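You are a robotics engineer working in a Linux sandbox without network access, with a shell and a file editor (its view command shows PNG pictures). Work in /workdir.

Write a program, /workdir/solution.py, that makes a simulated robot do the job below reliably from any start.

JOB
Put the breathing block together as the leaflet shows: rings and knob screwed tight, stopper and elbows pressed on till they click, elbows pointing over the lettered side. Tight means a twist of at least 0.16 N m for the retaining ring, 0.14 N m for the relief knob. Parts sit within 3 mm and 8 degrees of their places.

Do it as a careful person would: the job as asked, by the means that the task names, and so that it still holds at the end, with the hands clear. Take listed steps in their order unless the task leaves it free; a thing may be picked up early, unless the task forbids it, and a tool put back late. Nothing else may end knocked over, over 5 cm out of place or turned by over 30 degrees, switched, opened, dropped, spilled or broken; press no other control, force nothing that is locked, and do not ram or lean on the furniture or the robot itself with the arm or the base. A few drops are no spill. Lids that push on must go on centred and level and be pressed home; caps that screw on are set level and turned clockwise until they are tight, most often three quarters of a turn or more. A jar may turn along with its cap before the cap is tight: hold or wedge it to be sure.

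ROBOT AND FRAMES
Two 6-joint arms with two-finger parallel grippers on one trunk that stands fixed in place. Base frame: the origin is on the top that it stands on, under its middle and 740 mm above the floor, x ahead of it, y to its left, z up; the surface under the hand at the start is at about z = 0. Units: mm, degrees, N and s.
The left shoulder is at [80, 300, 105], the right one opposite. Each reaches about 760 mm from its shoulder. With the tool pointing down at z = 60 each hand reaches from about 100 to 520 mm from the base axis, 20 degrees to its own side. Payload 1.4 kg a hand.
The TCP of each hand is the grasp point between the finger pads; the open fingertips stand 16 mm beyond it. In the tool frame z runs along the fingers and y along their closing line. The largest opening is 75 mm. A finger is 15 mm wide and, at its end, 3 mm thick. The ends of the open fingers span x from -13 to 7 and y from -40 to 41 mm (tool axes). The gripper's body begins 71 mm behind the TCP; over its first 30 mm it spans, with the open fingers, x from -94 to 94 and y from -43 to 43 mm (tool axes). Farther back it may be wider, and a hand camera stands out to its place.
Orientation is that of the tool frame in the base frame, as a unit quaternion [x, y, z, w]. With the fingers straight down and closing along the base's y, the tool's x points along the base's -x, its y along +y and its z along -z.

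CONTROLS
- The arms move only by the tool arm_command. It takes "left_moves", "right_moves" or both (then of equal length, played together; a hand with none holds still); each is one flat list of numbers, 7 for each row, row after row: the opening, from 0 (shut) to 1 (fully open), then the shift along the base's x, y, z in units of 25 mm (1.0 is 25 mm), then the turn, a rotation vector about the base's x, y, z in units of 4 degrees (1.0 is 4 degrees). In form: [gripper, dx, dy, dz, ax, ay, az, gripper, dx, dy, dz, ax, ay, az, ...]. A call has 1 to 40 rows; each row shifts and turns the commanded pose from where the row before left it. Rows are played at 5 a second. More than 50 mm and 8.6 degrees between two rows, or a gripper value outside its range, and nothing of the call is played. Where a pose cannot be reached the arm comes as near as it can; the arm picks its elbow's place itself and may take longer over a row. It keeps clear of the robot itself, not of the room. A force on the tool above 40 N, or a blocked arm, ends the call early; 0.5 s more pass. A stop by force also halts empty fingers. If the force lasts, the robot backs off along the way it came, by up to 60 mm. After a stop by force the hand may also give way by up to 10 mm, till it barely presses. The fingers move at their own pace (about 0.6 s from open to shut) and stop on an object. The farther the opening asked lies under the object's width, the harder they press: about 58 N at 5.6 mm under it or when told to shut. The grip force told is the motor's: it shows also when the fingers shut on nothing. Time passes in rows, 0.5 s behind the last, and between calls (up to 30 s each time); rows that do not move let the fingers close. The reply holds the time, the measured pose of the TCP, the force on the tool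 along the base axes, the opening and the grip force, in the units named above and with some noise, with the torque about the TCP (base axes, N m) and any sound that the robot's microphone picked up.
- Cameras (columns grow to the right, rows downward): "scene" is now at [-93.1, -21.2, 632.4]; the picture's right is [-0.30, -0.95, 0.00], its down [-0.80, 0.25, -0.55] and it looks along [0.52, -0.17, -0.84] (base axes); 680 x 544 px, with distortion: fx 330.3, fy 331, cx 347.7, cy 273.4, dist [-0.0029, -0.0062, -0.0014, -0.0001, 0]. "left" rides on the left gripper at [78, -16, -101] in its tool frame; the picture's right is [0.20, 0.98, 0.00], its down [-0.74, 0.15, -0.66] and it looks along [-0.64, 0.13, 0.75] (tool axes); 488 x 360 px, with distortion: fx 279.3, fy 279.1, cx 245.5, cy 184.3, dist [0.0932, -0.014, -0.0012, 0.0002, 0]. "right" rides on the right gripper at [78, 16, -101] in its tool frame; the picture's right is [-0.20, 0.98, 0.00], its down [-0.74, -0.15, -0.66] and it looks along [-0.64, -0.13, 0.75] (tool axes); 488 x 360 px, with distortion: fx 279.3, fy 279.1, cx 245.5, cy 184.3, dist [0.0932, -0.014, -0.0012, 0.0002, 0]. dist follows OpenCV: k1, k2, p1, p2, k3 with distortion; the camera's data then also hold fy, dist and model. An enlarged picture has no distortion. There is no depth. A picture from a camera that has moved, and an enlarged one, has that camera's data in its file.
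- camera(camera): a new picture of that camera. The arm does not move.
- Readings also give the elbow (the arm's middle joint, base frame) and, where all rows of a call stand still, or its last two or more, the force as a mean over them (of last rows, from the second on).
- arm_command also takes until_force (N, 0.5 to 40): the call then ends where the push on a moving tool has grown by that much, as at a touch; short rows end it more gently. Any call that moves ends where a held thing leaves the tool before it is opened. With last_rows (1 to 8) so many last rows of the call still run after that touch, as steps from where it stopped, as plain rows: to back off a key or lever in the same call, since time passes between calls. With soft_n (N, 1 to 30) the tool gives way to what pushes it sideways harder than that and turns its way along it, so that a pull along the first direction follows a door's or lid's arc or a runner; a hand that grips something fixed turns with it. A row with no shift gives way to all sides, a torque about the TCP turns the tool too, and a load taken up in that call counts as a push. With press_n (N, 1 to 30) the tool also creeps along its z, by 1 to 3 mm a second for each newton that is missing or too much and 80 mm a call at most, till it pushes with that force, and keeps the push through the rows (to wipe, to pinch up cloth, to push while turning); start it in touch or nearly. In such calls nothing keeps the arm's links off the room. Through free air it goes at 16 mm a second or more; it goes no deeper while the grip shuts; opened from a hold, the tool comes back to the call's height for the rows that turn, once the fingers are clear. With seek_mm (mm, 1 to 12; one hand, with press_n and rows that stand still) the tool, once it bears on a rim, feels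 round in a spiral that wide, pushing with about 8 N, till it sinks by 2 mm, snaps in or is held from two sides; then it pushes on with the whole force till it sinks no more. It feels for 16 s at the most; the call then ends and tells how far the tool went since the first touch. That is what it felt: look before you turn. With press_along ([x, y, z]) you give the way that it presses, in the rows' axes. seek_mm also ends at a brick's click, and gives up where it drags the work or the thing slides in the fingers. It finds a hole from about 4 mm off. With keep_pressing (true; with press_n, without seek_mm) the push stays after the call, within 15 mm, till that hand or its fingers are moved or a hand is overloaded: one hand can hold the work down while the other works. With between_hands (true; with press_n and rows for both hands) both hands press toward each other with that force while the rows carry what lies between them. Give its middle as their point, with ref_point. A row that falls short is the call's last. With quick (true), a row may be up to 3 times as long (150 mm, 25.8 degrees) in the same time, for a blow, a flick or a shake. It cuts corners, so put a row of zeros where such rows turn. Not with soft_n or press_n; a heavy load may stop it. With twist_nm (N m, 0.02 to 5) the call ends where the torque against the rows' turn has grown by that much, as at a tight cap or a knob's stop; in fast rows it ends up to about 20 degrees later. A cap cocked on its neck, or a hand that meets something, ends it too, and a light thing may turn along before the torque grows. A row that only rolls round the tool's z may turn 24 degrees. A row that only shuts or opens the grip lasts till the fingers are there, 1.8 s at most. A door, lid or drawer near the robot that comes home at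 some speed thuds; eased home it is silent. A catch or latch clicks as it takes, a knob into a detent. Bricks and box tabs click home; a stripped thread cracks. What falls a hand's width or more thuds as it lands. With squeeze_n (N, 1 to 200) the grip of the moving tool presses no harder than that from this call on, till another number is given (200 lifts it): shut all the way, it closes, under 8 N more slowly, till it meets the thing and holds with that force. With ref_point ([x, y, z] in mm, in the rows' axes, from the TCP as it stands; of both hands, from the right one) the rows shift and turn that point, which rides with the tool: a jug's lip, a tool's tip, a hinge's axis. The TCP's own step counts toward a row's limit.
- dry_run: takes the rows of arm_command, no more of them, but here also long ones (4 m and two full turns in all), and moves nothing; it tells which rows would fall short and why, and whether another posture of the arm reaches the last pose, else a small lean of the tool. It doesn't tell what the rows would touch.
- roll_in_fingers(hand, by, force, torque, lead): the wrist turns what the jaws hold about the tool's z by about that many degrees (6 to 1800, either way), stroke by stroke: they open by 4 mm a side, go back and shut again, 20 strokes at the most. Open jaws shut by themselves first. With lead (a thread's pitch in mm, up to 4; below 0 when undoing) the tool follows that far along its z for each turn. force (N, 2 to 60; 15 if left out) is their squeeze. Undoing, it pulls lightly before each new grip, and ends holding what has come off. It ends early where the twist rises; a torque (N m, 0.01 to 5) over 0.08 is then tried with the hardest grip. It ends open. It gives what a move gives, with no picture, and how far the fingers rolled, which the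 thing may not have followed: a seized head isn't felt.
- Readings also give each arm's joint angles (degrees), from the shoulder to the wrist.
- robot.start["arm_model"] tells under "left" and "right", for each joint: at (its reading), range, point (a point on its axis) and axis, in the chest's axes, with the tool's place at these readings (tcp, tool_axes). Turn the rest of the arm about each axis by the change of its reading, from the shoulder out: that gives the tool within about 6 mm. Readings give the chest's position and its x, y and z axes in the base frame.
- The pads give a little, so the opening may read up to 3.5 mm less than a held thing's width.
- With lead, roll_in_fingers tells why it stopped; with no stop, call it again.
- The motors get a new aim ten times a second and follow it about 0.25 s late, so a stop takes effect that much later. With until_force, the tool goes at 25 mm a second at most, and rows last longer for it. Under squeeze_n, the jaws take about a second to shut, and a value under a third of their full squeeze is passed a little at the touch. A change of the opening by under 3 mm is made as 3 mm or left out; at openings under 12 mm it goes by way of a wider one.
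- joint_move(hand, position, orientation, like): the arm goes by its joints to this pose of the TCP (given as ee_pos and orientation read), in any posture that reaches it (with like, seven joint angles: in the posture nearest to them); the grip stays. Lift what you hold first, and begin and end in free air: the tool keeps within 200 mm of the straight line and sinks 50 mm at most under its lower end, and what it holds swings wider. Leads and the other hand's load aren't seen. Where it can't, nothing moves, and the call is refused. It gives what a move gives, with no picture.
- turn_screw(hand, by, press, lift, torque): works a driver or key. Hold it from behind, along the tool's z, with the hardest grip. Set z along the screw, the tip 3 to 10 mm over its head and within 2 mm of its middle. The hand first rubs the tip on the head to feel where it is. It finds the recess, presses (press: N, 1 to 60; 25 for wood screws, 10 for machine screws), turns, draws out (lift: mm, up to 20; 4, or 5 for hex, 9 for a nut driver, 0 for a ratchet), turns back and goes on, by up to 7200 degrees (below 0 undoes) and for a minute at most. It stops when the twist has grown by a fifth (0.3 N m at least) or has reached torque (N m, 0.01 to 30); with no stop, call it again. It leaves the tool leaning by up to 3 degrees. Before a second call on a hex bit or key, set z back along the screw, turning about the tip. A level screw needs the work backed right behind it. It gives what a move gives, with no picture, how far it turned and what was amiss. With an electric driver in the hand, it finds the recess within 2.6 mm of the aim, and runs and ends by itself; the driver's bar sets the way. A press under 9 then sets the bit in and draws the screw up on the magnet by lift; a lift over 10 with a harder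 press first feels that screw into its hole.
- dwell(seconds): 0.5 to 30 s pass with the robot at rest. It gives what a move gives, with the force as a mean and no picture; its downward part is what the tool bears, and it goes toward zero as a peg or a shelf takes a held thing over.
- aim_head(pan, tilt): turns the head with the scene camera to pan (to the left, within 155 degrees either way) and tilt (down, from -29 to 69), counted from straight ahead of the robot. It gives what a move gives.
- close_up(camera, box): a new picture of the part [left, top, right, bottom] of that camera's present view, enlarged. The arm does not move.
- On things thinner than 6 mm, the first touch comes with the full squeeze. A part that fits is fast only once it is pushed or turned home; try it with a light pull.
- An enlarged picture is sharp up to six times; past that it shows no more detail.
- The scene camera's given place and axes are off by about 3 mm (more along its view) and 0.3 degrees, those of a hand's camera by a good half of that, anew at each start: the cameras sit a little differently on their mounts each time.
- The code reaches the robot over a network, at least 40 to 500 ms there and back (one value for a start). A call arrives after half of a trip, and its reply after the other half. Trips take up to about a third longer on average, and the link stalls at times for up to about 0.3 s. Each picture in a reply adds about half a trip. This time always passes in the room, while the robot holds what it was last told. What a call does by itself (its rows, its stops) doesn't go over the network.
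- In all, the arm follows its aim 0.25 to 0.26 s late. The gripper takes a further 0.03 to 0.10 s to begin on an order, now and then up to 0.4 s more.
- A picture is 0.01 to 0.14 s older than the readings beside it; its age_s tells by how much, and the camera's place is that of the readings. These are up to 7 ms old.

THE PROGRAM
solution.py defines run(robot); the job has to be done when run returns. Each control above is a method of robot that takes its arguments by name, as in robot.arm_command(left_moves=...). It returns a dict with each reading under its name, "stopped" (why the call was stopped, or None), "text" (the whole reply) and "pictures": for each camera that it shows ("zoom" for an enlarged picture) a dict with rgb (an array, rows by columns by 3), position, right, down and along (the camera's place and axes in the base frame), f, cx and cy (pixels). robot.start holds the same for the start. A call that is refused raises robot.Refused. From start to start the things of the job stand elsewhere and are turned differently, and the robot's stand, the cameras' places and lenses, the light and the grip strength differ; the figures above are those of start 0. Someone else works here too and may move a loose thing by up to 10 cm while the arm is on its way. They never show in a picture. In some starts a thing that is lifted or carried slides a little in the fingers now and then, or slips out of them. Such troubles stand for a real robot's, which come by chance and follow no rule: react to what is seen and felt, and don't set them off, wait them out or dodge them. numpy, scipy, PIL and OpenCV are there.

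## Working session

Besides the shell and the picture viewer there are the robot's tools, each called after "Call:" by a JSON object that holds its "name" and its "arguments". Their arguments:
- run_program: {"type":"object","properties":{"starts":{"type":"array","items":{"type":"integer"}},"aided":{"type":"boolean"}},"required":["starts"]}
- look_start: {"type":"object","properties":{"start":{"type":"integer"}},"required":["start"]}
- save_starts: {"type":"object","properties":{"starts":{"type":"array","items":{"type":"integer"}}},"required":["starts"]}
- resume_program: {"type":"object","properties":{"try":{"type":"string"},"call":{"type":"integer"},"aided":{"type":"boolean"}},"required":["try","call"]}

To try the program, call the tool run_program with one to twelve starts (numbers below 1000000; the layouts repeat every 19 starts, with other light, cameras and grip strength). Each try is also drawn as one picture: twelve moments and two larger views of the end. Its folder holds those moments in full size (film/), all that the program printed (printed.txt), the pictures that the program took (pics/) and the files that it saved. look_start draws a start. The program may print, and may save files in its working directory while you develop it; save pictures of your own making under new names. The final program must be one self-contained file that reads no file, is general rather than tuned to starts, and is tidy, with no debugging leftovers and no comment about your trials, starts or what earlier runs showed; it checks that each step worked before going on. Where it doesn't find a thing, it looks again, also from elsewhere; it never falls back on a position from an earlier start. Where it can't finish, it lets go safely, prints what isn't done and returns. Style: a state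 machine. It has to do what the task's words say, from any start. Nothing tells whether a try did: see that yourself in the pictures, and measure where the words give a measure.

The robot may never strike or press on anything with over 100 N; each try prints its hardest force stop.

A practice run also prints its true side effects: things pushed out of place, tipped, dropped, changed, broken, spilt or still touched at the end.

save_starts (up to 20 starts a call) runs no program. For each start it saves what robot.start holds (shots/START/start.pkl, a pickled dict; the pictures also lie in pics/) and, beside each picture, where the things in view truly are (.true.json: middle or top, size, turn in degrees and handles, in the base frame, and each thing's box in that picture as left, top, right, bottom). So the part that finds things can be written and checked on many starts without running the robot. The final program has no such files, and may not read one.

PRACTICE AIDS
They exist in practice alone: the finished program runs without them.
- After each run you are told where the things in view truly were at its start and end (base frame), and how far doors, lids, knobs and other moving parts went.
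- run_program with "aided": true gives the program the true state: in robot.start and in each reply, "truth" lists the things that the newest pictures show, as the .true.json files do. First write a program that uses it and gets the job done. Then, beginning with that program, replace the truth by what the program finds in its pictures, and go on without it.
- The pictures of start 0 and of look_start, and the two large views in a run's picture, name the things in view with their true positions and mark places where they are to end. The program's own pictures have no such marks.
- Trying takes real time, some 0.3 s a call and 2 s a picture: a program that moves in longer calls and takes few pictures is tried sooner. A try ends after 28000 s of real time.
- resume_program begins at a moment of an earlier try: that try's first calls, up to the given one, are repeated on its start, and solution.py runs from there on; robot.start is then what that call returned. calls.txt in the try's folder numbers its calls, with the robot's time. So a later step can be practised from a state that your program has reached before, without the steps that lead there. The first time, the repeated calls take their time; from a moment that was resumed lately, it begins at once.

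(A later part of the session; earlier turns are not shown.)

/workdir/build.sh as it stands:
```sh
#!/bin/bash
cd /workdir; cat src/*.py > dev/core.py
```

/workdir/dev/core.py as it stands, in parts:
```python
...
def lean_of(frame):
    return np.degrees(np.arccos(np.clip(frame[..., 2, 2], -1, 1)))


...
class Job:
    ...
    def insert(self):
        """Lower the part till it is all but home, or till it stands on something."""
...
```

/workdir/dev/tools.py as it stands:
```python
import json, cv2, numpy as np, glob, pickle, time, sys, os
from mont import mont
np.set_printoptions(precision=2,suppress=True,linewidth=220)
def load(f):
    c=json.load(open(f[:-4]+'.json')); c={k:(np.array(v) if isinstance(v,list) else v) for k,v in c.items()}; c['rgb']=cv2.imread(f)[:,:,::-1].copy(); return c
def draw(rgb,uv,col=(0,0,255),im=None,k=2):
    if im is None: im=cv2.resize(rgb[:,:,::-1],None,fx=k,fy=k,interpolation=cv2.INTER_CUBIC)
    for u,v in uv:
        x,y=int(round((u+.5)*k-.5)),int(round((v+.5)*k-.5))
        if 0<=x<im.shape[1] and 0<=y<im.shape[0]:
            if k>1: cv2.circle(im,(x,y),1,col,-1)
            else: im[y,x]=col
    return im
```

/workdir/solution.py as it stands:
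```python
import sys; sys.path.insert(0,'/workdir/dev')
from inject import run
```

```bash
cd /workdir; cat tmp/pl1.py; cat tmp/pl3.py; python3 - <<'E'
import pickle,sys
sys.path.insert(0,'dev')
from core import *
B=pickle.load(open('runs/024_start35/bench.pkl','rb'))
for b in B[:6]+B[-3:]:
    print([(round(m,2),round(float(lean_of(P))),P[:3,3].round().tolist()) for k,P,m,port in b[3] if k==9])
E
```

```text
import sys; sys.path.insert(0,'dev')
from core import *
from tools import *
class R: start=pickle.load(open('shots/0/start.pkl','rb'))
def benches():
    F=pickle.load(open('tmp/furn.pkl','rb')); C=pickle.load(open('tmp/cands1.pkl','rb')); B={}
    for s in (3,4,9,13): B[s]=(F[s][1],F[s][0],F[s][2],[(k,P,m,None) for s2,f,k,P,m,kept in C if s2==s and kept])
    for f in sorted(glob.glob('runs/*/bench.pkl')):
        b=pickle.load(open(f,'rb'))[0]
        if len(b[3])==16 and not any(p[3] for p in b[3]): B[int(f.split('start')[1].split('/')[0])%19]=b
    return B
if __name__=='__main__':
  B=benches()
  for s in list(map(int,sys.argv[1:])) or sorted(B):
    j=Job(R); b=j.bench; b.block,b.trays,b.leaflet,ps=B[s]; b.parts=[Part(KINDS[k],P,m,port) for k,P,m,port in ps]; o=[]; t0=time.time()
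    for it in range(45):
        st=b.open_steps()
        if not st: break
        k=st[0][0]
        for j.planner.daring in (0,3,6):
            p=j.planner.plan(k,[q for kk,q in st if kk is k])
            if p.cost<np.inf: break
        if p.cost==np.inf:
            o.append('!!!NO '+k.name); q=b.loose(k)[0]; q.port=st[0][1]; b.set_block(b.block); continue
        o.append('%s%s%s%d:%.0f'%(p.part.kind.name.split()[1][:4],">" if p.port else "_" if p.stand.lean else "~",p.arm.side[0].upper(),p.tilt,p.cost))
        if p.port: p.part.port=p.port; b.set_block(b.block)
        else: p.part.place=p.stand.place
    print(s,'%ds'%(time.time()-t0),' '.join(o),flush=True)
import sys; sys.path.insert(0,'dev'); sys.path.insert(0,'tmp')
from pl1 import *
B=benches(); rng=np.random.default_rng(int(sys.argv[1])); only=sys.argv[2:]
def settle(kind,place,level):
    st=[s for s in kind.stances('fallen')+kind.stances('upright')]
    if not Part(kind,place).lean: return place
    best=min(st,key=lambda s:norm(change(s,place)[3:]) if not kind.round else norm(s[:3,2]-place[:3,2]))
    P=pose(apply(place,kind.middle))@best@pose(-kind.middle)
    return kind.grounded(P,level)
for ki,kind in enumerate(KINDS):
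  if only and str(ki) not in only: continue
  sts=[s for s in kind.stances('fallen') if abs(s[1,1]-1)<0.02 or abs(s[0,0]-1)<1e-6]
  seen=set()
  for st in sts:
    key=tuple(np.round(st[2,:3],2))
    if key in seen: continue
    seen.add(key)
    for rep in range(3):
      s=sorted(B)[rng.integers(len(B))]
      j=Job(R); b=j.bench; b.block,b.trays,b.leaflet,ps=B[s]; b.parts=[Part(KINDS[k],P,m,port) for k,P,m,port in ps]
      for k2 in KINDS[:ki]:
        for p,port in zip(b.loose(k2),k2.ports): p.port=port
      if len(kind.ports)>1: b.loose(kind)[rng.integers(2)].port=kind.ports[rng.integers(2)]
      b.set_block(b.block)
      part=b.loose(kind)[0]; spot=part.middle*(1,1,0)
      part.place=kind.grounded(pose(spot,Z*rng.uniform(0,360))@st@pose(-kind.middle),b.ground(spot))
      o=[]; t0=time.time(); L=part.lean
      for it in range(5):
        ports=[q for kk,q in b.open_steps() if kk is kind]
        for j.planner.daring in (0,3,6):
            p=j.planner.plan(kind,ports)
            if p.cost<np.inf: break
        if p.cost==np.inf: o.append('!!!NO'); break
        extra=''
        if p.stand is not None and not p.stand.lean:
            t=p.tilt+lean_toward(p.place,yaw_of(p.place)+p.turn); extra='(put %d)'%wrapped(t)
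        o.append('%s%s%d%s:%.0f%s'%(">" if p.port else "_" if p.stand.lean else "~",p.arm.side[0].upper(),p.tilt,extra,p.cost,'*'*(j.planner.daring//3)))
        if p.port: break
        part.place=settle(kind,p.stand.place,b.ground(p.stand.middle))
      print('%-15s lean %4d/%3d bench %2d %2ds'%(kind.name,L,lean_of(st),s,time.time()-t0),' '.join(o),flush=True)
[(0.64, 52, [341.0, -544.0, 5.0])]
[(0.67, 52, [341.0, -544.0, 5.0])]
[(0.65, 52, [341.0, -544.0, 5.0])]
[(0.64, 52, [341.0, -544.0, 5.0])]
[(0.65, 52, [341.0, -544.0, 5.0])]
[(0.67, 52, [341.0, -544.0, 5.0])]
[(0.66, 52, [341.0, -544.0, 5.0])]
[(1.03, 0, [238.0, -585.0, 8.0])]
[(inf, 0, [205.0, -299.0, 41.0])]
```

```bash
cd /workdir; (time timeout 560 python3 tmp/pl1.py) 2>&1 | tail -30 | cut -c1-260
```

```text
0 3s seat>R10:1 seat>R15:1 disc>R15:1 disc>R22:5 dome>R12:1 dome>R12:1 ring>R7:3 ring>R12:4 popp>R27:4 spri>R17:3 knob>R-10:8 sens>R12:2 sens>R20:2 elbo>L30:4 elbo>R25:6 stop>R20:2
1 7s seat>R10:1 seat>R12:1 disc>R12:1 disc>R10:1 dome>R10:1 dome>L15:1 ring>R7:4 ring>L12:5 popp>R15:1 spri>R17:1 knob>R10:4 sens>R12:1 sens>R27:3 elbo>R12:1 elbo>L20:2 stop_R47:40 stop~R-35:13 stop>R10:1
2 6s seat>R10:1 seat>R20:2 disc>R12:1 disc>L22:5 dome>R12:1 dome>L22:2 ring>R7:3 ring>L25:8 popp>L15:1 spri>L15:1 knob>R12:4 sens>L17:2 sens>R12:2 elbo~L12:7 elbo>R12:1 elbo~R22:10 elbo>R15:2 stop>R12:1
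3 4s seat>R12:1 seat>R17:1 disc>R20:5 disc>R42:10 dome>R12:1 dome>R20:2 ring>R12:4 ring>R27:8 popp>R20:2 spri>R15:1 knob>R27:6 sens>R20:2 sens>L20:2 elbo>R20:5 elbo~R37:9 elbo>L25:3 stop~R52:10 stop>R7:1
4 5s seat>R12:1 seat>L12:1 disc>R12:1 disc>L12:2 dome>R12:1 dome>L12:1 ring>R5:3 ring>L5:3 popp>L15:1 spri>L17:1 knob>R22:7 sens>R10:1 sens~L50:15 sens>L12:1 elbo>L12:1 elbo>R12:2 stop>R12:2
5 5s seat>L12:1 seat>R15:2 disc>L12:1 disc>R15:1 dome>R12:1 dome>L17:1 ring>R5:3 ring>L17:6 popp>L15:1 spri>L15:1 knob>R10:3 sens>R15:1 sens~L47:15 sens>L12:1 elbo>L15:1 elbo>R17:2 stop>R12:1
6 4s seat>R15:1 seat>R10:1 disc>R10:1 disc>R17:1 dome>R10:1 dome>R15:1 ring>R5:3 ring>R22:6 popp>L20:1 spri>L20:2 knob>R5:3 sens>R10:0 sens>L25:3 elbo>R5:2 elbo>L27:4 stop>R12:2
7 3s seat>R10:1 seat>R10:1 disc>R10:1 disc>R20:2 dome>R10:1 dome>R12:1 ring>R7:3 ring>R12:4 popp>R15:1 spri>R12:1 knob>R10:4 sens>R12:1 sens>R17:1 elbo>R15:2 elbo>R22:3 stop>R12:2
8 4s seat>L10:1 seat>R12:1 disc>L10:0 disc>R12:1 dome>L10:1 dome>R12:1 ring>L5:3 ring>R7:4 popp>L20:2 spri>L20:2 knob>R7:4 sens>L12:1 sens>R15:2 elbo>R10:2 elbo>L5:2 stop>R10:1
9 4s seat>R12:1 seat>L15:1 disc>R12:1 disc>L15:1 dome>R15:1 dome>L17:1 ring>R10:4 ring>L15:5 popp>L15:1 spri>L15:1 knob>R7:3 sens>R10:1 sens>L12:1 elbo>L15:2 elbo>R10:3 stop>R15:2
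10 9s seat>R12:1 seat>L15:1 disc>R10:0 disc>L17:1 dome>R12:1 dome>R17:1 ring>R7:3 ring>L15:6 popp>R25:2 spri>L37:6 knob>R7:3 sens>L12:1 sens>R5:4 elbo~R7:8 elbo>R10:1 elbo~L20:10 elbo>L12:3 stop_R5:32 stop~R50:11 stop>R7:1
11 3s seat>R12:1 seat>L17:2 disc>R12:1 disc>L15:1 dome>R12:1 dome>L17:1 ring>R10:4 ring>L15:5 popp>L22:2 spri>L25:2 knob>R7:3 sens>L10:1 sens>R10:1 elbo>L12:1 elbo>R15:2 stop>R7:1
12 4s seat>R10:1 seat>L12:1 disc>R10:1 disc>L12:2 dome>R10:1 dome>L15:1 ring>R5:3 ring>L10:5 popp>L15:1 spri>L15:1 knob>R7:3 sens>L12:1 sens>R10:1 elbo>R10:2 elbo>L15:4 stop>R12:1
13 8s seat>L12:1 seat>R10:1 disc>R10:1 disc>L15:2 dome>R12:1 dome>L12:1 ring>R2:3 ring>L5:4 popp_L22:44 popp~L50:18 popp>L10:0 spri>L12:1 knob>R7:5 sens>L10:1 sens~R47:18 sens>R12:1 elbo>L7:3 elbo~R7:8 elbo>R15:2 stop>R15:1
14 7s seat>R10:1 seat>R10:1 disc>R10:0 disc>R15:1 dome>R10:1 dome>R12:1 ring>R7:3 ring>R12:4 popp>R15:1 spri>L22:2 knob>R7:3 sens>R10:2 sens~L50:16 sens>R12:1 elbo>R17:1 elbo~R12:8 elbo>R10:2 stop>R10:2
15 3s seat>R10:1 seat>R10:1 disc>R10:0 disc>R10:1 dome>R10:1 dome>R12:1 ring>R5:3 ring>R7:3 popp>R15:3 spri>R17:4 knob>R-7:5 sens>R10:1 sens>R10:1 elbo>R15:4 elbo>R27:8 stop>R10:1
16 5s seat>R10:1 seat>L20:2 disc>R10:0 disc>R10:1 dome>R10:1 dome>R12:1 ring>R7:3 ring>R15:4 popp>R12:1 spri>R20:2 knob>R7:3 sens>R10:1 sens>L15:1 elbo>L22:4 elbo~R12:8 elbo>R10:2 stop~R0:11 stop>R10:1
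17 4s seat>L10:1 seat>L17:2 disc>L12:1 disc>R17:5 dome>L10:1 dome>R20:2 ring>L7:3 ring>L22:6 popp>L15:2 spri>L15:1 knob>R20:6 sens>R12:1 sens>L25:3 elbo>L10:2 elbo~R10:8 elbo>R12:1 stop>R12:1
18 3s seat>R10:1 seat>R12:1 disc>R10:1 disc>R12:1 dome>R12:1 dome>L17:1 ring>R15:4 ring>R22:8 popp>R27:3 spri>R37:8 knob>R7:3 sens>R10:1 sens>L12:1 elbo>L17:2 elbo>R10:3 stop>R10:1

real	1m39.320s
user	2m53.548s
sys	0m6.874s
```

```bash
cd /workdir; grep -n -i "stopper" runs/024_start35/printed.txt | cut -c1-220 | head -20; ls runs/024_start35; cat dev/dbg.py
```

```text
bench.pkl
calls.txt
film
film.png
notes.txt
ov
pics
printed.txt
solution.py
from core import *
import core, pickle, time, traceback, os, resource
from tools import draw, mont
np.set_printoptions(precision=2,suppress=True,linewidth=200)
N=[0]; BEN=[]; J=[None]; T0=time.time(); ST=['']
def fmt(x):
    if isinstance(x,np.ndarray): return '['+' '.join('%.1f'%v for v in x.ravel())+']'
    return '%.2f'%x if isinstance(x,(float,np.floating)) else str(x)
def note(*a): open('notes.txt','a').write(' '.join(map(fmt,a))+'\n')
def shot(view,shape,place,label,extra=None):
    os.makedirs('ov',exist_ok=True); N[0]+=1
    im=draw(view.picture['rgb'],view.outline(shape,place,1.5)[1],k=1); cv2.putText(im,'%d %s'%(N[0],label),(4,350),0,.5,(0,0,255)); cv2.imwrite('ov/%03d.jpg'%N[0],im)
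    pic=dict(view.picture); pic['rgb']=cv2.imencode('.jpg',pic['rgb'],[1,97])[1]
    pickle.dump((pic,view.place,view.covers,place,label,extra),open('ov/%03d.pkl'%N[0],'wb')); return '#%d'%N[0]
_sight=core.sight; LAST=[]
def sight2(view,guess,*a,**k):
    p=_sight(view,guess,*a,**k)
    if guess.port: note('  mounted',guess.kind.name,p.merit,change(guess.place,p.place))
    if ST[0] not in ('survey','search'): LAST.append((view,guess.place,p))
    return p
core.sight=sight2
_loc=View.locate; LB=[]
def loc(self,shape,guess,*a,**k):
    f=_loc(self,shape,guess,*a,**k)
    if getattr(shape,'pieces',[0])[0] is BLOCK: LB[:]=[(self,guess,f,shape)]
    return f
View.locate=loc
def after(cls,name,post,pre=None):
    f=getattr(cls,name)
    def g(self,*a,**k):
        if pre: pre(self,*a,**k)
        r=None
        try: r=f(self,*a,**k); return r
        finally:
            try: post and post(self,r,*a,**k)
            except Exception: note('dbg error',traceback.format_exc())
    setattr(cls,name,g)
CALLS=[0]
for st in State:
    n=st.name.lower()
    if hasattr(Job,n):
        def pre(self,n=n): ST[0]=n; J[0]=self; note(n.upper(),'call',CALLS[0],'t',max(a.reply['t'] for a in self.arms),'real',int(time.time()-T0),'cpu',int(time.process_time()),'mb',resource.getrusage(0).ru_maxrss//1024)
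        after(Job,n,None,pre)
def p_part(self,r,*a):
    v,g,p=LAST[0]; note('  part',p.merit,change(g,p.place),shot(v,p.kind.shape,p.place,p.kind.name+' part',g)); LAST.clear()
after(Job,'see_part',p_part,lambda s,*a:LAST.clear())
after(Survey,'reconsider',lambda s,r,v,h:note('  recon',r.kind.name,h.merit,r.merit,r.middle,r.lean,shot(v,r.kind.shape,r.place,r.kind.name+' recon')))
def p_held(self,r):
    if not LAST: return
    v,g,p=LAST[0]; H=v.covers[0].place@self.held; note('  held',' '.join('%.2f'%x[2].merit for x in LAST),change(g,H),'w',self.arm.width,shot(v,p.kind.shape,H,p.kind.name+' held',g)); LAST.clear()
after(Job,'see_held',p_held,lambda s:LAST.clear())
def p_block(self,r,**k):
    v,g,f,sh=LB[0]; P=PORTS[self.plan.port].place@along(Z,55); note('  block',f.score,change(g@P,f.place@P),'foot',self.foot() if self.held is not None else '',shot(v,sh,f.place,'block',(g,sh)))
after(Job,'see_block',p_block)
def p_check(self,r):
    if not LAST: return
    v,g,p=LAST[0]; note('  check',p.kind.name,p.merit,change(g,p.place),shot(v,p.kind.shape,p.place,p.kind.name+' check',g)); LAST.clear()
after(Job,'check',p_check,lambda s:LAST.clear())
def p_play(self,r,aims,**k):
    j=J[0]
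    for l in self.reply['text'].split('\n'):
        if 'short' in l or 'reach' in l: note('>> TEXT',l[:300])
    if ST[0] in ('insert','screw','press','align','unscrew') and j.held is not None: note('   ',j.foot(),'F',self.force,'M',self.moment[2],'spin',int(j.spin),'w',self.width,r or '',self.reply.get('heard') or '')
    elif ST[0] in ('grasp','set_down') or r or self.reply.get('heard') or norm(change(self.goal,self.tool)[:3])>4: note('    miss',change(self.goal,self.tool)[:3],'z',apply(self.tool,TIP)[2],'F',self.force,'w',self.width,r or '',self.reply.get('heard') or '')
after(Arm,'play',p_play)
after(Arm,'calibrate',lambda s,r,x:note('  cal',s.side,r,s.errors if len(x)>3 else ''))
def p_update(self,r):
    b=self.bench; BEN.append((b.block,b.trays,b.leaflet,[(KINDS.index(p.kind),p.place,p.merit,p.port) for p in b.parts])); pickle.dump(BEN,open('bench.pkl','wb'))
    if b.block is not None: note('  block',b.block[:2,3],yaw_of(b.block),len(b.trays),b.leaflet is not None,'views',len(self.views),'weak',[(p.kind.name,round(p.merit,2),round(p.lean),p.port) for p in b.parts if p.merit<.78 or p.lean],'lack',[k.name for k in b.lacking()])
after(Survey,'update',p_update)
def p_plan(self,r,*a):
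    if r and r.arm: note('  PLAN',r.part.kind.name,r.arm.side,'cost',r.cost,'at',r.part.middle,'turn',r.turn,'tilt',r.tilt,r.port,'lean',r.part.lean,*((r.stand.middle,r.stand.lean) if r.stand is not None else ()))
after(Planner,'plan',p_plan)
class Count:
    def __init__(s,r): s._r=r
    def __getattr__(s,n):
        a=getattr(s._r,n)
        if n in ('arm_command','camera','close_up','aim_head','dwell','joint_move'): CALLS[0]+=1
        return a
def run(robot):
    try: core.run(Count(robot))
    except Exception: note(traceback.format_exc()); raise SystemExit(1)
core.print=lambda *a:note('>>',*a)
```

```bash
cd /workdir; (time timeout 570 python3 tmp/pl3.py 0) 2>&1 | cut -c1-200 | awk '/!!!|\*/ || NF>11 {print} /real/ {print}'
```

```text
valve seat      lean   99/ 99 bench 16  3s _L0:38 ~L50(put -49):18 >L20:2
valve seat      lean   99/ 99 bench  5  2s _L5:44 ~L-35(put 64):17 >R10:1
valve seat      lean   99/ 99 bench 12  3s _R25:36 ~R50(put -49):17 >R10:1
valve dome      lean   99/ 99 bench 12  2s _R-2:37 ~R52(put -46):15 >R15:1
relief poppet   lean   99/ 99 bench  3  3s _L10:37 ~L50(put -49):17 >R12:1
relief poppet   lean   99/ 99 bench  2  1s _L7:43 ~L50(put -49):19 >L15:1
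relief knob     lean   89/ 89 bench  1  1s _R7:35 ~R50(put -40):13 >R5:3
hose elbow      lean  -89/ 89 bench  3  0s !!!NO
port stopper    lean   89/ 89 bench  8  2s _R2:35 ~L50(put -40):12 >L17:1
port stopper    lean   89/ 89 bench  7  0s !!!NO
real	2m54.021s
```

```bash
cd /workdir; grep -n -i -A12 "PLAN port stopper" runs/024_start35/notes.txt | cut -c1-220 | head -70
```

```text
741:  PLAN port stopper right cost 12.51 at [348.9 -545.2 11.9] turn 0 tilt 0.00 None lean 52.03 [240.0 -580.0 18.5] 0.00
742-APPROACH call 710 t 1552.80 real 2270 cpu 137 mb 307
743-    miss [0.4 0.9 4.1] z 56.55 F [-1.0 1.2 0.7] w 47.50  
744-  part 0.80 [-2.3 5.9 2.9 1.2 5.8 -4.4] #170
745-  part 0.84 [1.0 -0.8 1.5 -0.0 -0.1 -0.0] #171
746-GRASP call 714 t 1568.70 real 2282 cpu 137 mb 307
747-    miss [1.0 1.1 -1.6] z 28.35 F [-0.4 -0.7 1.1] w 36.40  
748-    miss [0.4 1.2 -1.9] z 12.34 F [0.1 0.1 1.3] w 36.40  
749-    miss [0.3 1.3 -2.4] z 8.86 F [0.2 0.6 1.2] w 36.40  
750-    miss [-0.1 1.1 -3.3] z 7.89 F [0.8 -0.6 3.5] w 24.90  
751-LIFT call 718 t 1576.30 real 2287 cpu 137 mb 307
752-  held 0.99 0.51 0.99 0.99 [1.1 -0.2 -1.5 -0.5 -0.4 -0.0] w 24.90 #172
753-SET_DOWN call 720 t 1578.70 real 2291 cpu 137 mb 307
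--
771:  PLAN port stopper right cost 1.65 at [237.8 -584.6 18.6] turn 300 tilt 10.00 oxygen lean 0.00
772-APPROACH call 736 t 1604.80 real 2320 cpu 138 mb 307
773-  part 0.74 [1.0 3.7 0.2 0.6 -0.4 -0.0] #174
774-  part 0.76 [0.3 0.7 -0.0 0.1 0.0 -0.0] #175
775-GRASP call 740 t 1615.70 real 2327 cpu 139 mb 307
776-    miss [0.4 0.0 0.3] z 26.38 F [-1.4 -1.2 1.2] w 37.00  
777-    miss [0.7 -0.4 -0.3] z 22.62 F [-1.6 -0.2 1.3] w 37.00  
778-    miss [0.8 0.1 0.1] z 20.01 F [-0.3 0.5 1.4] w 37.00  
779-    miss [0.5 0.5 -1.1] z 18.78 F [-2.0 2.4 -0.5] w 25.10  
780-LIFT call 744 t 1622.60 real 2331 cpu 139 mb 307
781-  held 0.88 0.53 0.89 0.55 [0.6 -0.1 -0.1 0.5 0.2 0.0] w 25.10 #176
782-CARRY call 746 t 1624.50 real 2334 cpu 139 mb 307
783-  block 0.42 [0.0 0.5 0.1 0.3 0.2 -0.2] foot [2.0 -1.3 63.1] #177
```

```bash
cd /workdir; ./build.sh; cp dev/core.py solution.py; python3 -c "import solution"; du -sh runs; df -h . | tail -1; free -g | head -2
```

```text
4.2G	runs
/dev/vda        252G  5.7G   76G   8% /
               total        used        free      shared  buff/cache   available
Mem:               3           0           3           0           0           3
```

Call:
{"name": "run_program", "arguments": {"starts": [60,61,62,63,64,65,66,67]}}

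```text
start 60: the program ran to its end; ended at 1379 s after 817 calls; force stops 0; side effects: none; picture: runs/026_start60/film.png
truly, at the start (base frame, mm): breathing block middle [404.0, -125.0, 31.0], turned -153.0 degrees; valve seat middle [191.0, 2.0, 29.0], turned -57.0 degrees; valve disc middle [295.0, 167.0, 14.0], turned 68.0 degrees; valve dome middle [281.0, 28.0, 27.0], turned -38.0 degrees; flow sensor middle [212.0, 231.0, 22.0], turned 118.0 degrees; valve seat middle [488.0, -360.0, 29.0], turned -56.0 degrees; valve disc middle [683.0, -332.0, 14.0], turned -3.0 degrees; valve dome middle [551.0, -317.0, 27.0], turned -56.0 degrees; flow sensor middle [553.0, -437.0, 22.0], turned 116.0 degrees; relief poppet middle [233.0, 189.0, 24.0], turned 67.0 degrees; relief spring middle [266.0, 127.0, 23.0], turned 84.0 degrees; retaining ring middle [195.0, 102.0, 16.0], turned -142.0 degrees; hose elbow middle [146.0, 190.0, 27.0], turned -143.0 degrees; retaining ring middle [615.0, -377.0, 16.0], turned -135.0 degrees; hose elbow middle [634.0, -481.0, 27.0], turned 65.0 degrees; relief knob middle [609.0, -285.0, 24.0], turned 8.0 degrees
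truly, at the end (base frame, mm): breathing block middle [405.0, -126.0, 31.0], turned -153.0 degrees; valve seat middle [418.0, -153.0, 61.0], turned -90.0 degrees; valve disc middle [418.0, -153.0, 72.0], turned 64.0 degrees; valve dome middle [418.0, -153.0, 69.0], turned -72.0 degrees; valve seat middle [491.0, -116.0, 61.0], turned -40.0 degrees; valve disc middle [491.0, -116.0, 72.0], turned 3.0 degrees; valve dome middle [491.0, -116.0, 69.0], turned -29.0 degrees; retaining ring middle [418.0, -152.0, 55.0], turned -113.0 degrees; hose elbow middle [381.0, -78.0, 59.0], turned -153.0 degrees; retaining ring middle [491.0, -115.0, 55.0], turned -58.0 degrees; hose elbow middle [454.0, -42.0, 59.0], turned -153.0 degrees; relief knob middle [345.0, -189.0, 66.0], turned 37.0 degrees; port stopper middle [313.0, -125.0, 52.0], turned 4.0 degrees
The valve seat is on the EXP valve port.
The valve seat is on the INSP valve port.
The valve disc is on the EXP valve port.
The valve disc is on the INSP valve port.
The valve dome is on the EXP valve port.
The valve dome is on the INSP valve port.
The retaining ring reads 0.79 N m after 1101 degrees.
The retaining ring is on the EXP valve port.
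Lifting to try again: the retaining ring stands 13 mm high.
The retaining ring reads 0.54 N m after 1093 degrees.
The retaining ring is on the INSP valve port.
The relief poppet is on the relief port.
The relief spring is on the relief port.
The relief knob reads 0.55 N m after 1169 degrees.
The relief knob is on the relief port.
The flow sensor is on the INSP port.
The flow sensor is on the EXP port.
The hose elbow is on the EXP port.
The hose elbow is put down for a new grip.
The hose elbow is on the INSP port.
The port stopper is put down for a new grip.
The port stopper is on the oxygen port.
The breathing block is put together.

start 61: the program ran to its end; ended at 1239 s after 748 calls; force stops 0; side effects: none; picture: runs/026_start61/film.png
truly, at the start (base frame, mm): breathing block middle [314.0, -6.0, 31.0], turned -6.0 degrees; valve seat middle [279.0, 212.0, 29.0], turned -92.0 degrees; valve disc middle [453.0, 282.0, 14.0], turned 74.0 degrees; valve dome middle [295.0, 398.0, 27.0], turned 120.0 degrees; flow sensor middle [330.0, 123.0, 8.0], turned -12.0 degrees; valve seat middle [269.0, -248.0, 29.0], turned -91.0 degrees; valve disc middle [286.0, -340.0, 14.0], turned -68.0 degrees; valve dome middle [350.0, -222.0, 27.0], turned -113.0 degrees; flow sensor middle [287.0, -385.0, 22.0], turned -92.0 degrees; relief poppet middle [406.0, 200.0, 24.0], turned -91.0 degrees; relief spring middle [443.0, 326.0, 23.0], turned -29.0 degrees; retaining ring middle [360.0, 271.0, 16.0], turned 103.0 degrees; hose elbow middle [435.0, 388.0, 27.0], turned 113.0 degrees; retaining ring middle [345.0, -335.0, 16.0], turned -91.0 degrees; hose elbow middle [332.0, -442.0, 27.0], turned -38.0 degrees; relief knob middle [436.0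, -250.0, 24.0], turned -128.0 degrees
truly, at the end (base frame, mm): breathing block middle [314.0, -6.0, 31.0], turned -6.0 degrees; valve seat middle [317.0, 23.0, 61.0], turned -107.0 degrees; valve disc middle [317.0, 23.0, 72.0], turned 25.0 degrees; valve dome middle [317.0, 24.0, 69.0], turned 43.0 degrees; flow sensor middle [309.0, -47.0, 54.0], turned -54.0 degrees; valve seat middle [236.0, 32.0, 61.0], turned -37.0 degrees; valve disc middle [236.0, 32.0, 72.0], turned -3.0 degrees; valve dome middle [236.0, 33.0, 69.0], turned -58.0 degrees; retaining ring middle [317.0, 24.0, 55.0], turned 144.0 degrees; hose elbow middle [227.0, -50.0, 59.0], turned -6.0 degrees; retaining ring middle [236.0, 32.0, 55.0], turned 86.0 degrees; hose elbow middle [308.0, -59.0, 59.0], turned -7.0 degrees; relief knob middle [399.0, 15.0, 66.0], turned -73.0 degrees; port stopper middle [391.0, -57.0, 52.0], turned -145.0 degrees
The valve seat is on the INSP valve port.
The valve seat is on the EXP valve port.
The valve disc is on the INSP valve port.
The valve disc is on the EXP valve port.
The valve dome is on the INSP valve port.
The valve dome is on the EXP valve port.
The retaining ring reads 0.72 N m after 1092 degrees.
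The retaining ring is on the INSP valve port.
The retaining ring reads 0.62 N m after 1098 degrees.
The retaining ring is on the EXP valve port.
The relief poppet is on the relief port.
The relief spring is on the relief port.
The relief knob reads 0.52 N m after 1163 degrees.
The relief knob is on the relief port.
The flow sensor is on the INSP port.
The flow sensor is put down for a new grip.
The flow sensor is on the EXP port.
The hose elbow is on the INSP port.
The hose elbow is on the EXP port.
The port stopper is on the oxygen port.
The breathing block is put together.

start 62: the program ran to its end; ended at 2011 s after 834 calls; force stops 0; side effects: none; picture: runs/026_start62/film.png
truly, at the start (base frame, mm): breathing block middle [305.0, 20.0, 31.0], turned -179.0 degrees; valve seat middle [354.0, 193.0, 29.0], turned -45.0 degrees; valve disc middle [325.0, 346.0, 14.0], turned -104.0 degrees; valve dome middle [462.0, 198.0, 27.0], turned -124.0 degrees; flow sensor middle [344.0, 467.0, 8.0], turned -11.0 degrees; valve seat middle [253.0, -287.0, 29.0], turned -101.0 degrees; valve disc middle [298.0, -354.0, 14.0], turned 108.0 degrees; valve dome middle [349.0, -214.0, 27.0], turned 178.0 degrees; flow sensor middle [256.0, -243.0, 22.0], turned 10.0 degrees; relief poppet middle [497.0, 374.0, 24.0], turned 7.0 degrees; relief spring middle [487.0, 334.0, 23.0], turned 72.0 degrees; retaining ring middle [387.0, 303.0, 16.0], turned -96.0 degrees; hose elbow middle [397.0, 380.0, 27.0], turned -96.0 degrees; retaining ring middle [322.0, -294.0, 16.0], turned -100.0 degrees; hose elbow middle [412.0, -398.0, 27.0], turned 102.0 degrees; relief knob middle [410.0, -232.0, 24.0], turned -100.0 degrees
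truly, at the end (base frame, mm): breathing block middle [304.0, 20.0, 31.0], turned -179.0 degrees; valve seat middle [305.0, -11.0, 61.0], turned -72.0 degrees; valve disc middle [387.0, -9.0, 72.0], turned -163.0 degrees; valve dome middle [386.0, -9.0, 69.0], turned -155.0 degrees; valve seat middle [386.0, -9.0, 61.0], turned -110.0 degrees; valve disc middle [304.0, -11.0, 72.0], turned 179.0 degrees; valve dome middle [305.0, -10.0, 69.0], turned -131.0 degrees; flow sensor middle [304.0, 62.0, 54.0], turned 62.0 degrees; retaining ring middle [387.0, -9.0, 55.0], turned -89.0 degrees; hose elbow middle [386.0, 74.0, 59.0], turned -179.0 degrees; retaining ring middle [305.0, -10.0, 55.0], turned 48.0 degrees; hose elbow middle [304.0, 72.0, 59.0], turned -179.0 degrees; relief knob middle [223.0, -12.0, 66.0], turned -22.0 degrees; port stopper middle [222.0, 60.0, 52.0], turned -163.0 degrees
The valve seat is on the EXP valve port.
The valve seat is on the INSP valve port.
The valve disc is on the EXP valve port.
The valve disc is on the INSP valve port.
The valve dome is on the EXP valve port.
The valve dome is on the INSP valve port.
The retaining ring reads 0.93 N m after 1085 degrees.
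The retaining ring is on the EXP valve port.
The retaining ring reads 0.61 N m after 1097 degrees.
The retaining ring is on the INSP valve port.
The relief poppet is on the relief port.
The relief spring is on the relief port.
CARRY: stopped in row 18 (right hand): the held thing left the tool; the commanded pose is now the measured one
The relief knob is put down for a new grip.
The relief knob is put down for a new grip.
The relief knob reads 0.62 N m after 1166 degrees.
The relief knob is on the relief port.
The flow sensor is on the EXP port.
The flow sensor is put down for a new grip.
The flow sensor is on the INSP port.
CARRY: stopped in row 6 (left hand): the held thing left the tool; the commanded pose is now the measured one
The hose elbow is on the INSP port.
APPROACH: the hose elbow is not where it was
The hose elbow is on the EXP port.
The port stopper is on the oxygen port.
The breathing block is put together.

start 63: the program ran to its end; ended at 1356 s after 805 calls; force stops 0; side effects: none; picture: runs/026_start63/film.png
truly, at the start (base frame, mm): breathing block middle [292.0, -134.0, 31.0], turned 24.0 degrees; valve seat middle [275.0, 109.0, 29.0], turned -108.0 degrees; valve disc middle [298.0, 154.0, 14.0], turned 164.0 degrees; valve dome middle [360.0, 54.0, 27.0], turned -3.0 degrees; flow sensor middle [309.0, 220.0, 22.0], turned -23.0 degrees; valve seat middle [199.0, -329.0, 29.0], turned -108.0 degrees; valve dome middle [305.0, -539.0, 27.0], turned -110.0 degrees; relief poppet middle [433.0, 129.0, 24.0], turned 115.0 degrees; relief spring middle [450.0, 212.0, 23.0], turned 9.0 degrees; retaining ring middle [367.0, 155.0, 16.0], turned 152.0 degrees; hose elbow middle [349.0, 280.0, 27.0], turned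 58.0 degrees; hose elbow middle [199.0, -536.0, 27.0], turned -10.0 degrees; relief knob middle [278.0, -367.0, 24.0], turned 143.0 degrees; port stopper middle [379.0, -360.0, 19.0], turned 159.0 degrees; block valve tray middle [372.0, 161.0, 7.0], turned -108.0 degrees; breathing block leaflet middle [561.0, -171.0, 133.0], turned -101.0 degrees
truly, at the end (base frame, mm): breathing block middle [292.0, -133.0, 31.0], turned 24.0 degrees; valve seat middle [280.0, -106.0, 61.0], turned -134.0 degrees; valve disc middle [205.0, -138.0, 72.0], turned 148.0 degrees; valve dome middle [205.0, -139.0, 69.0], turned -9.0 degrees; valve seat middle [205.0, -139.0, 61.0], turned -3.0 degrees; valve disc middle [280.0, -107.0, 72.0], turned -68.0 degrees; valve dome middle [280.0, -106.0, 69.0], turned -16.0 degrees; retaining ring middle [280.0, -106.0, 55.0], turned -134.0 degrees; hose elbow middle [238.0, -215.0, 59.0], turned 24.0 degrees; retaining ring middle [205.0, -139.0, 55.0], turned 54.0 degrees; hose elbow middle [313.0, -182.0, 59.0], turned 24.0 degrees; relief knob middle [355.0, -73.0, 66.0], turned -130.0 degrees; port stopper middle [384.0, -139.0, 52.0], turned -167.0 degrees
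The valve seat is on the EXP valve port.
The valve seat is on the INSP valve port.
The valve disc is on the EXP valve port.
The valve disc is on the INSP valve port.
The valve dome is on the EXP valve port.
The valve dome is on the INSP valve port.
The retaining ring reads 0.59 N m after 1091 degrees.
The retaining ring is on the INSP valve port.
The retaining ring reads 0.56 N m after 1089 degrees.
The retaining ring is on the EXP valve port.
The relief poppet is on the relief port.
Lifting to try again: the relief spring stands 27 mm high.
Lifting to try again: the relief spring stands 27 mm high.
Lifting to try again: the relief spring is not in line with its port.
Lifting to try again: the relief spring stands 27 mm high.
Lifting to try again: the relief spring stands 27 mm high.
ALIGN: the relief spring is not in line with its port
The relief spring is put down for a new grip.
The relief spring is on the relief port.
The relief knob reads 0.54 N m after 1163 degrees.
The relief knob is on the relief port.
The flow sensor is on the EXP port.
The flow sensor is on the INSP port.
The hose elbow is on the EXP port.
The hose elbow is on the INSP port.
The port stopper is on the oxygen port.
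The breathing block is put together.

start 64: the program ran to its end; ended at 1365 s after 723 calls; force stops 0; side effects: none; picture: runs/026_start64/film.png
truly, at the start (base frame, mm): breathing block middle [320.0, -245.0, 31.0], turned 173.0 degrees; valve seat middle [256.0, 0.0, 29.0], turned 59.0 degrees; valve disc middle [430.0, 91.0, 14.0], turned -11.0 degrees; valve dome middle [404.0, -68.0, 27.0], turned 161.0 degrees; flow sensor middle [278.0, 134.0, 22.0], turned -98.0 degrees; valve seat middle [254.0, -452.0, 29.0], turned -57.0 degrees; valve disc middle [251.0, -534.0, 14.0], turned 113.0 degrees; valve dome middle [316.0, -483.0, 27.0], turned -176.0 degrees; flow sensor middle [370.0, -576.0, 22.0], turned 127.0 degrees; relief poppet middle [414.0, -8.0, 24.0], turned 173.0 degrees; relief spring middle [353.0, -59.0, 23.0], turned 138.0 degrees; retaining ring middle [344.0, 47.0, 16.0], turned -98.0 degrees; hose elbow middle [356.0, 124.0, 27.0], turned -98.0 degrees; retaining ring middle [308.0, -558.0, 16.0], turned -95.0 degrees; hose elbow middle [322.0, -663.0, 27.0], turned 74.0 degrees; relief knob middle [396.0, -501.0, 24.0], turned -6.0 degrees
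truly, at the end (base frame, mm): breathing block middle [320.0, -245.0, 31.0], turned 173.0 degrees; valve seat middle [397.0, -285.0, 61.0], turned 32.0 degrees; valve disc middle [397.0, -285.0, 72.0], turned -62.0 degrees; valve dome middle [398.0, -285.0, 69.0], turned 143.0 degrees; valve seat middle [316.0, -275.0, 61.0], turned -15.0 degrees; valve disc middle [316.0, -275.0, 72.0], turned 146.0 degrees; valve dome middle [316.0, -274.0, 69.0], turned -133.0 degrees; retaining ring middle [398.0, -285.0, 55.0], turned -76.0 degrees; hose elbow middle [327.0, -192.0, 59.0], turned 172.0 degrees; retaining ring middle [316.0, -275.0, 55.0], turned 27.0 degrees; hose elbow middle [408.0, -203.0, 59.0], turned 173.0 degrees; relief knob middle [235.0, -264.0, 66.0], turned 16.0 degrees; port stopper middle [244.0, -193.0, 52.0], turned -93.0 degrees
The valve seat is on the INSP valve port.
The valve seat is on the EXP valve port.
The valve disc is on the EXP valve port.
The valve disc is on the INSP valve port.
The valve dome is on the EXP valve port.
The valve dome is on the INSP valve port.
The retaining ring reads 0.55 N m after 1094 degrees.
The retaining ring is on the EXP valve port.
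The retaining ring reads 0.64 N m after 1085 degrees.
The retaining ring is on the INSP valve port.
The relief poppet is on the relief port.
The relief spring is on the relief port.
The relief knob reads 0.57 N m after 1162 degrees.
The relief knob is on the relief port.
The flow sensor is on the EXP port.
The flow sensor is on the INSP port.
The hose elbow is on the INSP port.
The hose elbow is on the EXP port.
The port stopper is on the oxygen port.
The breathing block is put together.

start 65: the program ran to its end; ended at 1426 s after 757 calls; force stops 0; side effects: none; picture: runs/026_start65/film.png
truly, at the start (base frame, mm): breathing block middle [308.0, -13.0, 31.0], turned -55.0 degrees; valve seat middle [288.0, 234.0, 29.0], turned -94.0 degrees; valve disc middle [294.0, 314.0, 14.0], turned -94.0 degrees; valve dome middle [364.0, 229.0, 27.0], turned -94.0 degrees; flow sensor middle [459.0, 363.0, 22.0], turned 163.0 degrees; valve seat middle [268.0, -224.0, 29.0], turned -92.0 degrees; valve disc middle [261.0, -378.0, 14.0], turned 169.0 degrees; valve dome middle [344.0, -226.0, 27.0], turned -92.0 degrees; flow sensor middle [527.0, -283.0, 14.0], turned 94.0 degrees; relief poppet middle [423.0, 195.0, 24.0], turned 95.0 degrees; relief spring middle [469.0, 191.0, 23.0], turned 107.0 degrees; retaining ring middle [372.0, 313.0, 16.0], turned -94.0 degrees; hose elbow middle [328.0, 399.0, 27.0], turned 180.0 degrees; retaining ring middle [354.0, -299.0, 16.0], turned -1.0 degrees; hose elbow middle [363.0, -423.0, 27.0], turned -13.0 degrees; relief knob middle [421.0, -237.0, 24.0], turned -92.0 degrees
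truly, at the end (base frame, mm): breathing block middle [308.0, -13.0, 31.0], turned -56.0 degrees; valve seat middle [286.0, 72.0, 61.0], turned -130.0 degrees; valve disc middle [286.0, 72.0, 72.0], turned -148.0 degrees; valve dome middle [287.0, 72.0, 69.0], turned -130.0 degrees; valve seat middle [333.0, 3.0, 61.0], turned -57.0 degrees; valve disc middle [333.0, 4.0, 72.0], turned -142.0 degrees; valve dome middle [333.0, 4.0, 69.0], turned -58.0 degrees; flow sensor middle [274.0, -37.0, 54.0], turned 157.0 degrees; retaining ring middle [287.0, 71.0, 55.0], turned -33.0 degrees; hose elbow middle [218.0, 25.0, 59.0], turned -56.0 degrees; retaining ring middle [333.0, 4.0, 55.0], turned 10.0 degrees; hose elbow middle [265.0, -43.0, 59.0], turned -56.0 degrees; relief knob middle [380.0, -64.0, 66.0], turned -68.0 degrees; port stopper middle [320.0, -105.0, 52.0], turned -105.0 degrees
The valve seat is on the INSP valve port.
The valve seat is on the EXP valve port.
The valve disc is on the INSP valve port.
The valve disc is on the EXP valve port.
The valve dome is on the INSP valve port.
The valve dome is on the EXP valve port.
The retaining ring reads 0.59 N m after 1094 degrees.
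The retaining ring is on the INSP valve port.
The retaining ring reads 0.60 N m after 1204 degrees.
The retaining ring is on the EXP valve port.
The relief poppet is on the relief port.
Lifting to try again: the relief spring stands 28 mm high.
The relief spring is on the relief port.
The relief knob reads 0.54 N m after 1166 degrees.
The relief knob is on the relief port.
The flow sensor is on the INSP port.
The flow sensor is on the EXP port.
The hose elbow is on the INSP port.
The hose elbow is on the EXP port.
APPROACH: the port stopper is not where it was
The port stopper is on the oxygen port.
The breathing block is put together.

start 66: the program ran to its end; ended at 1399 s after 774 calls; force stops 0; side effects: none; picture: runs/026_start66/film.png
truly, at the start (base frame, mm): breathing block middle [306.0, -48.0, 31.0], turned -168.0 degrees; valve seat middle [234.0, 135.0, 29.0], turned -88.0 degrees; valve disc middle [231.0, 215.0, 14.0], turned -88.0 degrees; valve dome middle [310.0, 137.0, 27.0], turned -88.0 degrees; flow sensor middle [228.0, 297.0, 22.0], turned -88.0 degrees; valve seat middle [248.0, -261.0, 29.0], turned -86.0 degrees; valve disc middle [270.0, -365.0, 14.0], turned 164.0 degrees; flow sensor middle [430.0, -400.0, 22.0], turned 42.0 degrees; relief poppet middle [413.0, 178.0, 24.0], turned 108.0 degrees; relief spring middle [402.0, 235.0, 23.0], turned -99.0 degrees; retaining ring middle [309.0, 222.0, 16.0], turned -88.0 degrees; hose elbow middle [386.0, 300.0, 27.0], turned -35.0 degrees; retaining ring middle [332.0, -340.0, 16.0], turned -86.0 degrees; hose elbow middle [370.0, -439.0, 27.0], turned -29.0 degrees; relief knob middle [402.0, -258.0, 24.0], turned -86.0 degrees; port stopper middle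 [242.0, -183.0, 11.0], turned 74.0 degrees
truly, at the end (base frame, mm): breathing block middle [306.0, -48.0, 31.0], turned -168.0 degrees; valve seat middle [393.0, -60.0, 61.0], turned -123.0 degrees; valve disc middle [311.0, -76.0, 72.0], turned -155.0 degrees; valve dome middle [392.0, -60.0, 69.0], turned -127.0 degrees; flow sensor middle [297.0, -6.0, 54.0], turned 164.0 degrees; valve seat middle [312.0, -77.0, 61.0], turned -56.0 degrees; valve disc middle [393.0, -61.0, 72.0], turned -168.0 degrees; valve dome middle [312.0, -77.0, 69.0], turned -123.0 degrees; retaining ring middle [312.0, -77.0, 55.0], turned -76.0 degrees; hose elbow middle [375.0, 21.0, 59.0], turned -168.0 degrees; retaining ring middle [392.0, -60.0, 55.0], turned -33.0 degrees; hose elbow middle [295.0, 4.0, 59.0], turned -168.0 degrees; relief knob middle [232.0, -94.0, 66.0], turned -13.0 degrees; port stopper middle [217.0, -24.0, 52.0], turned -154.0 degrees
The valve seat is on the EXP valve port.
The valve seat is on the INSP valve port.
The valve disc is on the INSP valve port.
The valve disc is on the EXP valve port.
The valve dome is on the EXP valve port.
The valve dome is on the INSP valve port.
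LIFT: stopped in row 6 (right hand): the held thing left the tool; the commanded pose is now the measured one
Lifting to try again: the retaining ring stands 21 mm high.
The retaining ring reads 0.52 N m after 1149 degrees.
The retaining ring is on the INSP valve port.
The retaining ring reads 0.84 N m after 1088 degrees.
The retaining ring is on the EXP valve port.
The relief poppet is on the relief port.
Lifting to try again: the relief spring stands 28 mm high.
The relief spring is on the relief port.
The relief knob reads 0.52 N m after 1166 degrees.
The relief knob is on the relief port.
The flow sensor is on the EXP port.
The flow sensor is on the INSP port.
The hose elbow is on the INSP port.
The hose elbow is on the EXP port.
The port stopper is on the oxygen port.
The breathing block is put together.

start 67: the program ran to its end; ended at 2252 s after 1017 calls; force stops 0; side effects: none; picture: runs/026_start67/film.png
truly, at the start (base frame, mm): breathing block middle [316.0, -133.0, 31.0], turned -91.0 degrees; valve seat middle [451.0, 177.0, 29.0], turned -64.0 degrees; valve disc middle [302.0, 203.0, 14.0], turned -112.0 degrees; valve dome middle [332.0, 77.0, 27.0], turned -31.0 degrees; flow sensor middle [322.0, 255.0, 22.0], turned -22.0 degrees; valve seat middle [377.0, -461.0, 29.0], turned 109.0 degrees; valve disc middle [222.0, -448.0, 14.0], turned 59.0 degrees; valve dome middle [379.0, -536.0, 27.0], turned 156.0 degrees; flow sensor middle [427.0, -456.0, 14.0], turned 86.0 degrees; relief poppet middle [414.0, 107.0, 24.0], turned 82.0 degrees; relief spring middle [404.0, 263.0, 23.0], turned -88.0 degrees; retaining ring middle [377.0, 179.0, 16.0], turned -112.0 degrees; hose elbow middle [483.0, 258.0, 27.0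], turned 145.0 degrees; retaining ring middle [299.0, -445.0, 16.0], turned -97.0 degrees; hose elbow middle [275.0, -534.0, 27.0], turned 56.0 degrees; relief knob middle [384.0, -377.0, 24.0], turned -97.0 degrees
truly, at the end (base frame, mm): breathing block middle [316.0, -133.0, 31.0], turned -91.0 degrees; valve seat middle [347.0, -52.0, 61.0], turned -103.0 degrees; valve disc middle [347.0, -52.0, 72.0], turned -133.0 degrees; valve dome middle [347.0, -51.0, 68.0], turned -65.0 degrees; valve seat middle [345.0, -134.0, 61.0], turned 149.0 degrees; valve disc middle [345.0, -134.0, 72.0], turned 142.0 degrees; valve dome middle [346.0, -134.0, 69.0], turned -135.0 degrees; retaining ring middle [347.0, -52.0, 55.0], turned -159.0 degrees; hose elbow middle [264.0, -51.0, 59.0], turned -90.0 degrees; retaining ring middle [346.0, -134.0, 55.0], turned 56.0 degrees; hose elbow middle [263.0, -133.0, 59.0], turned -90.0 degrees; relief knob middle [345.0, -216.0, 66.0], turned -13.0 degrees; port stopper middle [273.0, -214.0, 52.0], turned 79.0 degrees
The valve seat is on the EXP valve port.
The valve seat is on the INSP valve port.
The valve disc is on the EXP valve port.
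The valve disc is on the INSP valve port.
The valve dome is on the EXP valve port.
CARRY: the valve dome does not sit in the fingers as it should
The valve dome is put down for a new grip.
CARRY: the valve dome does not sit in the fingers as it should
The valve dome is put down for a new grip.
The valve dome is on the INSP valve port.
The retaining ring reads 0.75 N m after 1084 degrees.
The retaining ring is on the EXP valve port.
The retaining ring reads 0.65 N m after 1160 degrees.
The retaining ring is on the INSP valve port.
The relief poppet is on the relief port.
The relief spring is on the relief port.
The relief knob reads 0.77 N m after 1130 degrees.
The relief knob is on the relief port.
The flow sensor is on the INSP port.
The flow sensor is on the EXP port.
The hose elbow is put down for a new grip.
The hose elbow is on the EXP port.
SET_DOWN: stopped in row 9 (left hand): the held thing left the tool; the commanded pose is now the measured one
The hose elbow is put down for a new grip.
The hose elbow is put down for a new grip.
The hose elbow is on the INSP port.
The port stopper is put down for a new grip.
The port stopper is put down for a new grip.
Lifting to try again: the port stopper stands 7 mm high.
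The port stopper is on the oxygen port.
The breathing block is put together.
```

```bash
cd /workdir; head -5 runs/026_start63/calls.txt | cut -c1-300; grep -il "crack" runs/02[4-6]*/calls.txt runs/02[4-6]*/notes.txt; cat dev/summ.py | head -40; cat > solution.py <<'E'
import sys; sys.path.insert(0,'/workdir/dev')
from inject import run
E
```

```text
1 7.2 s arm_command
2 8.0 s joint_move
3 15.3 s arm_command
4 16.1 s joint_move
5 17.3 s aim_head
import sys,re,glob
for d in sorted(glob.glob('/workdir/runs/%s*/notes.txt'%sys.argv[1])):
    L=open(d).read().split('\n'); o=[]; st=''; last=prev=''
    for l in L:
        w=l.split()
        if not w: continue
        if l[0]!=' ' and len(w)>2 and w[1]=='call': st=w[0]; call=w[2]; last=l
        if w[0]=='PLAN': o.append('%s%s%s%s:%.0f'%(w[2][:4],'~' if 'None' in l else '>',w[3][0].upper(),l.split('tilt ')[1].split('.')[0],float(w[5])))
        elif w[0]=='>>':
            if 'N m after' in l: o.append('(%s,%s)'%(w[-6],w[-2]))
            elif ' is on the ' in l or 'put down for' in l: pass
            elif l==prev or ('Not done' in l and 'Not done' in prev): o.append('!')
            else: o.append('<!%s %s>'%(call,l[3:130].replace('the ',''))); prev=l
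        elif w[0] in('part','held','block','check') and '#' in w[-1]:
            m=max(map(float,re.findall(r'-?\d+\.\d+',l.split('[')[0]))); v=list(map(float,l.split('[')[1].split(']')[0].split()))
            lim={'part':.6,'held':.55,'block':.26,'check':.6}[w[0]]; big=40>max(map(abs,v))>{'part':9,'held':4,'block':3.5,'check':2.2}[w[0]]
            if m<lim or big: o.append('[%s %.2f %s%s]'%(w[0],m,w[-1],' d%.0f'%max(map(abs,v)) if big else ''))
        elif 'Traceback' in l or 'Error' in l: o.append('\n'+l)
        if 'thud' in l or 'crack' in l: o.append('THUD' if 'thud' in l else 'CRACK')
    print(d.split('/')[-2],last,'\n  ',' '.join(o))
```

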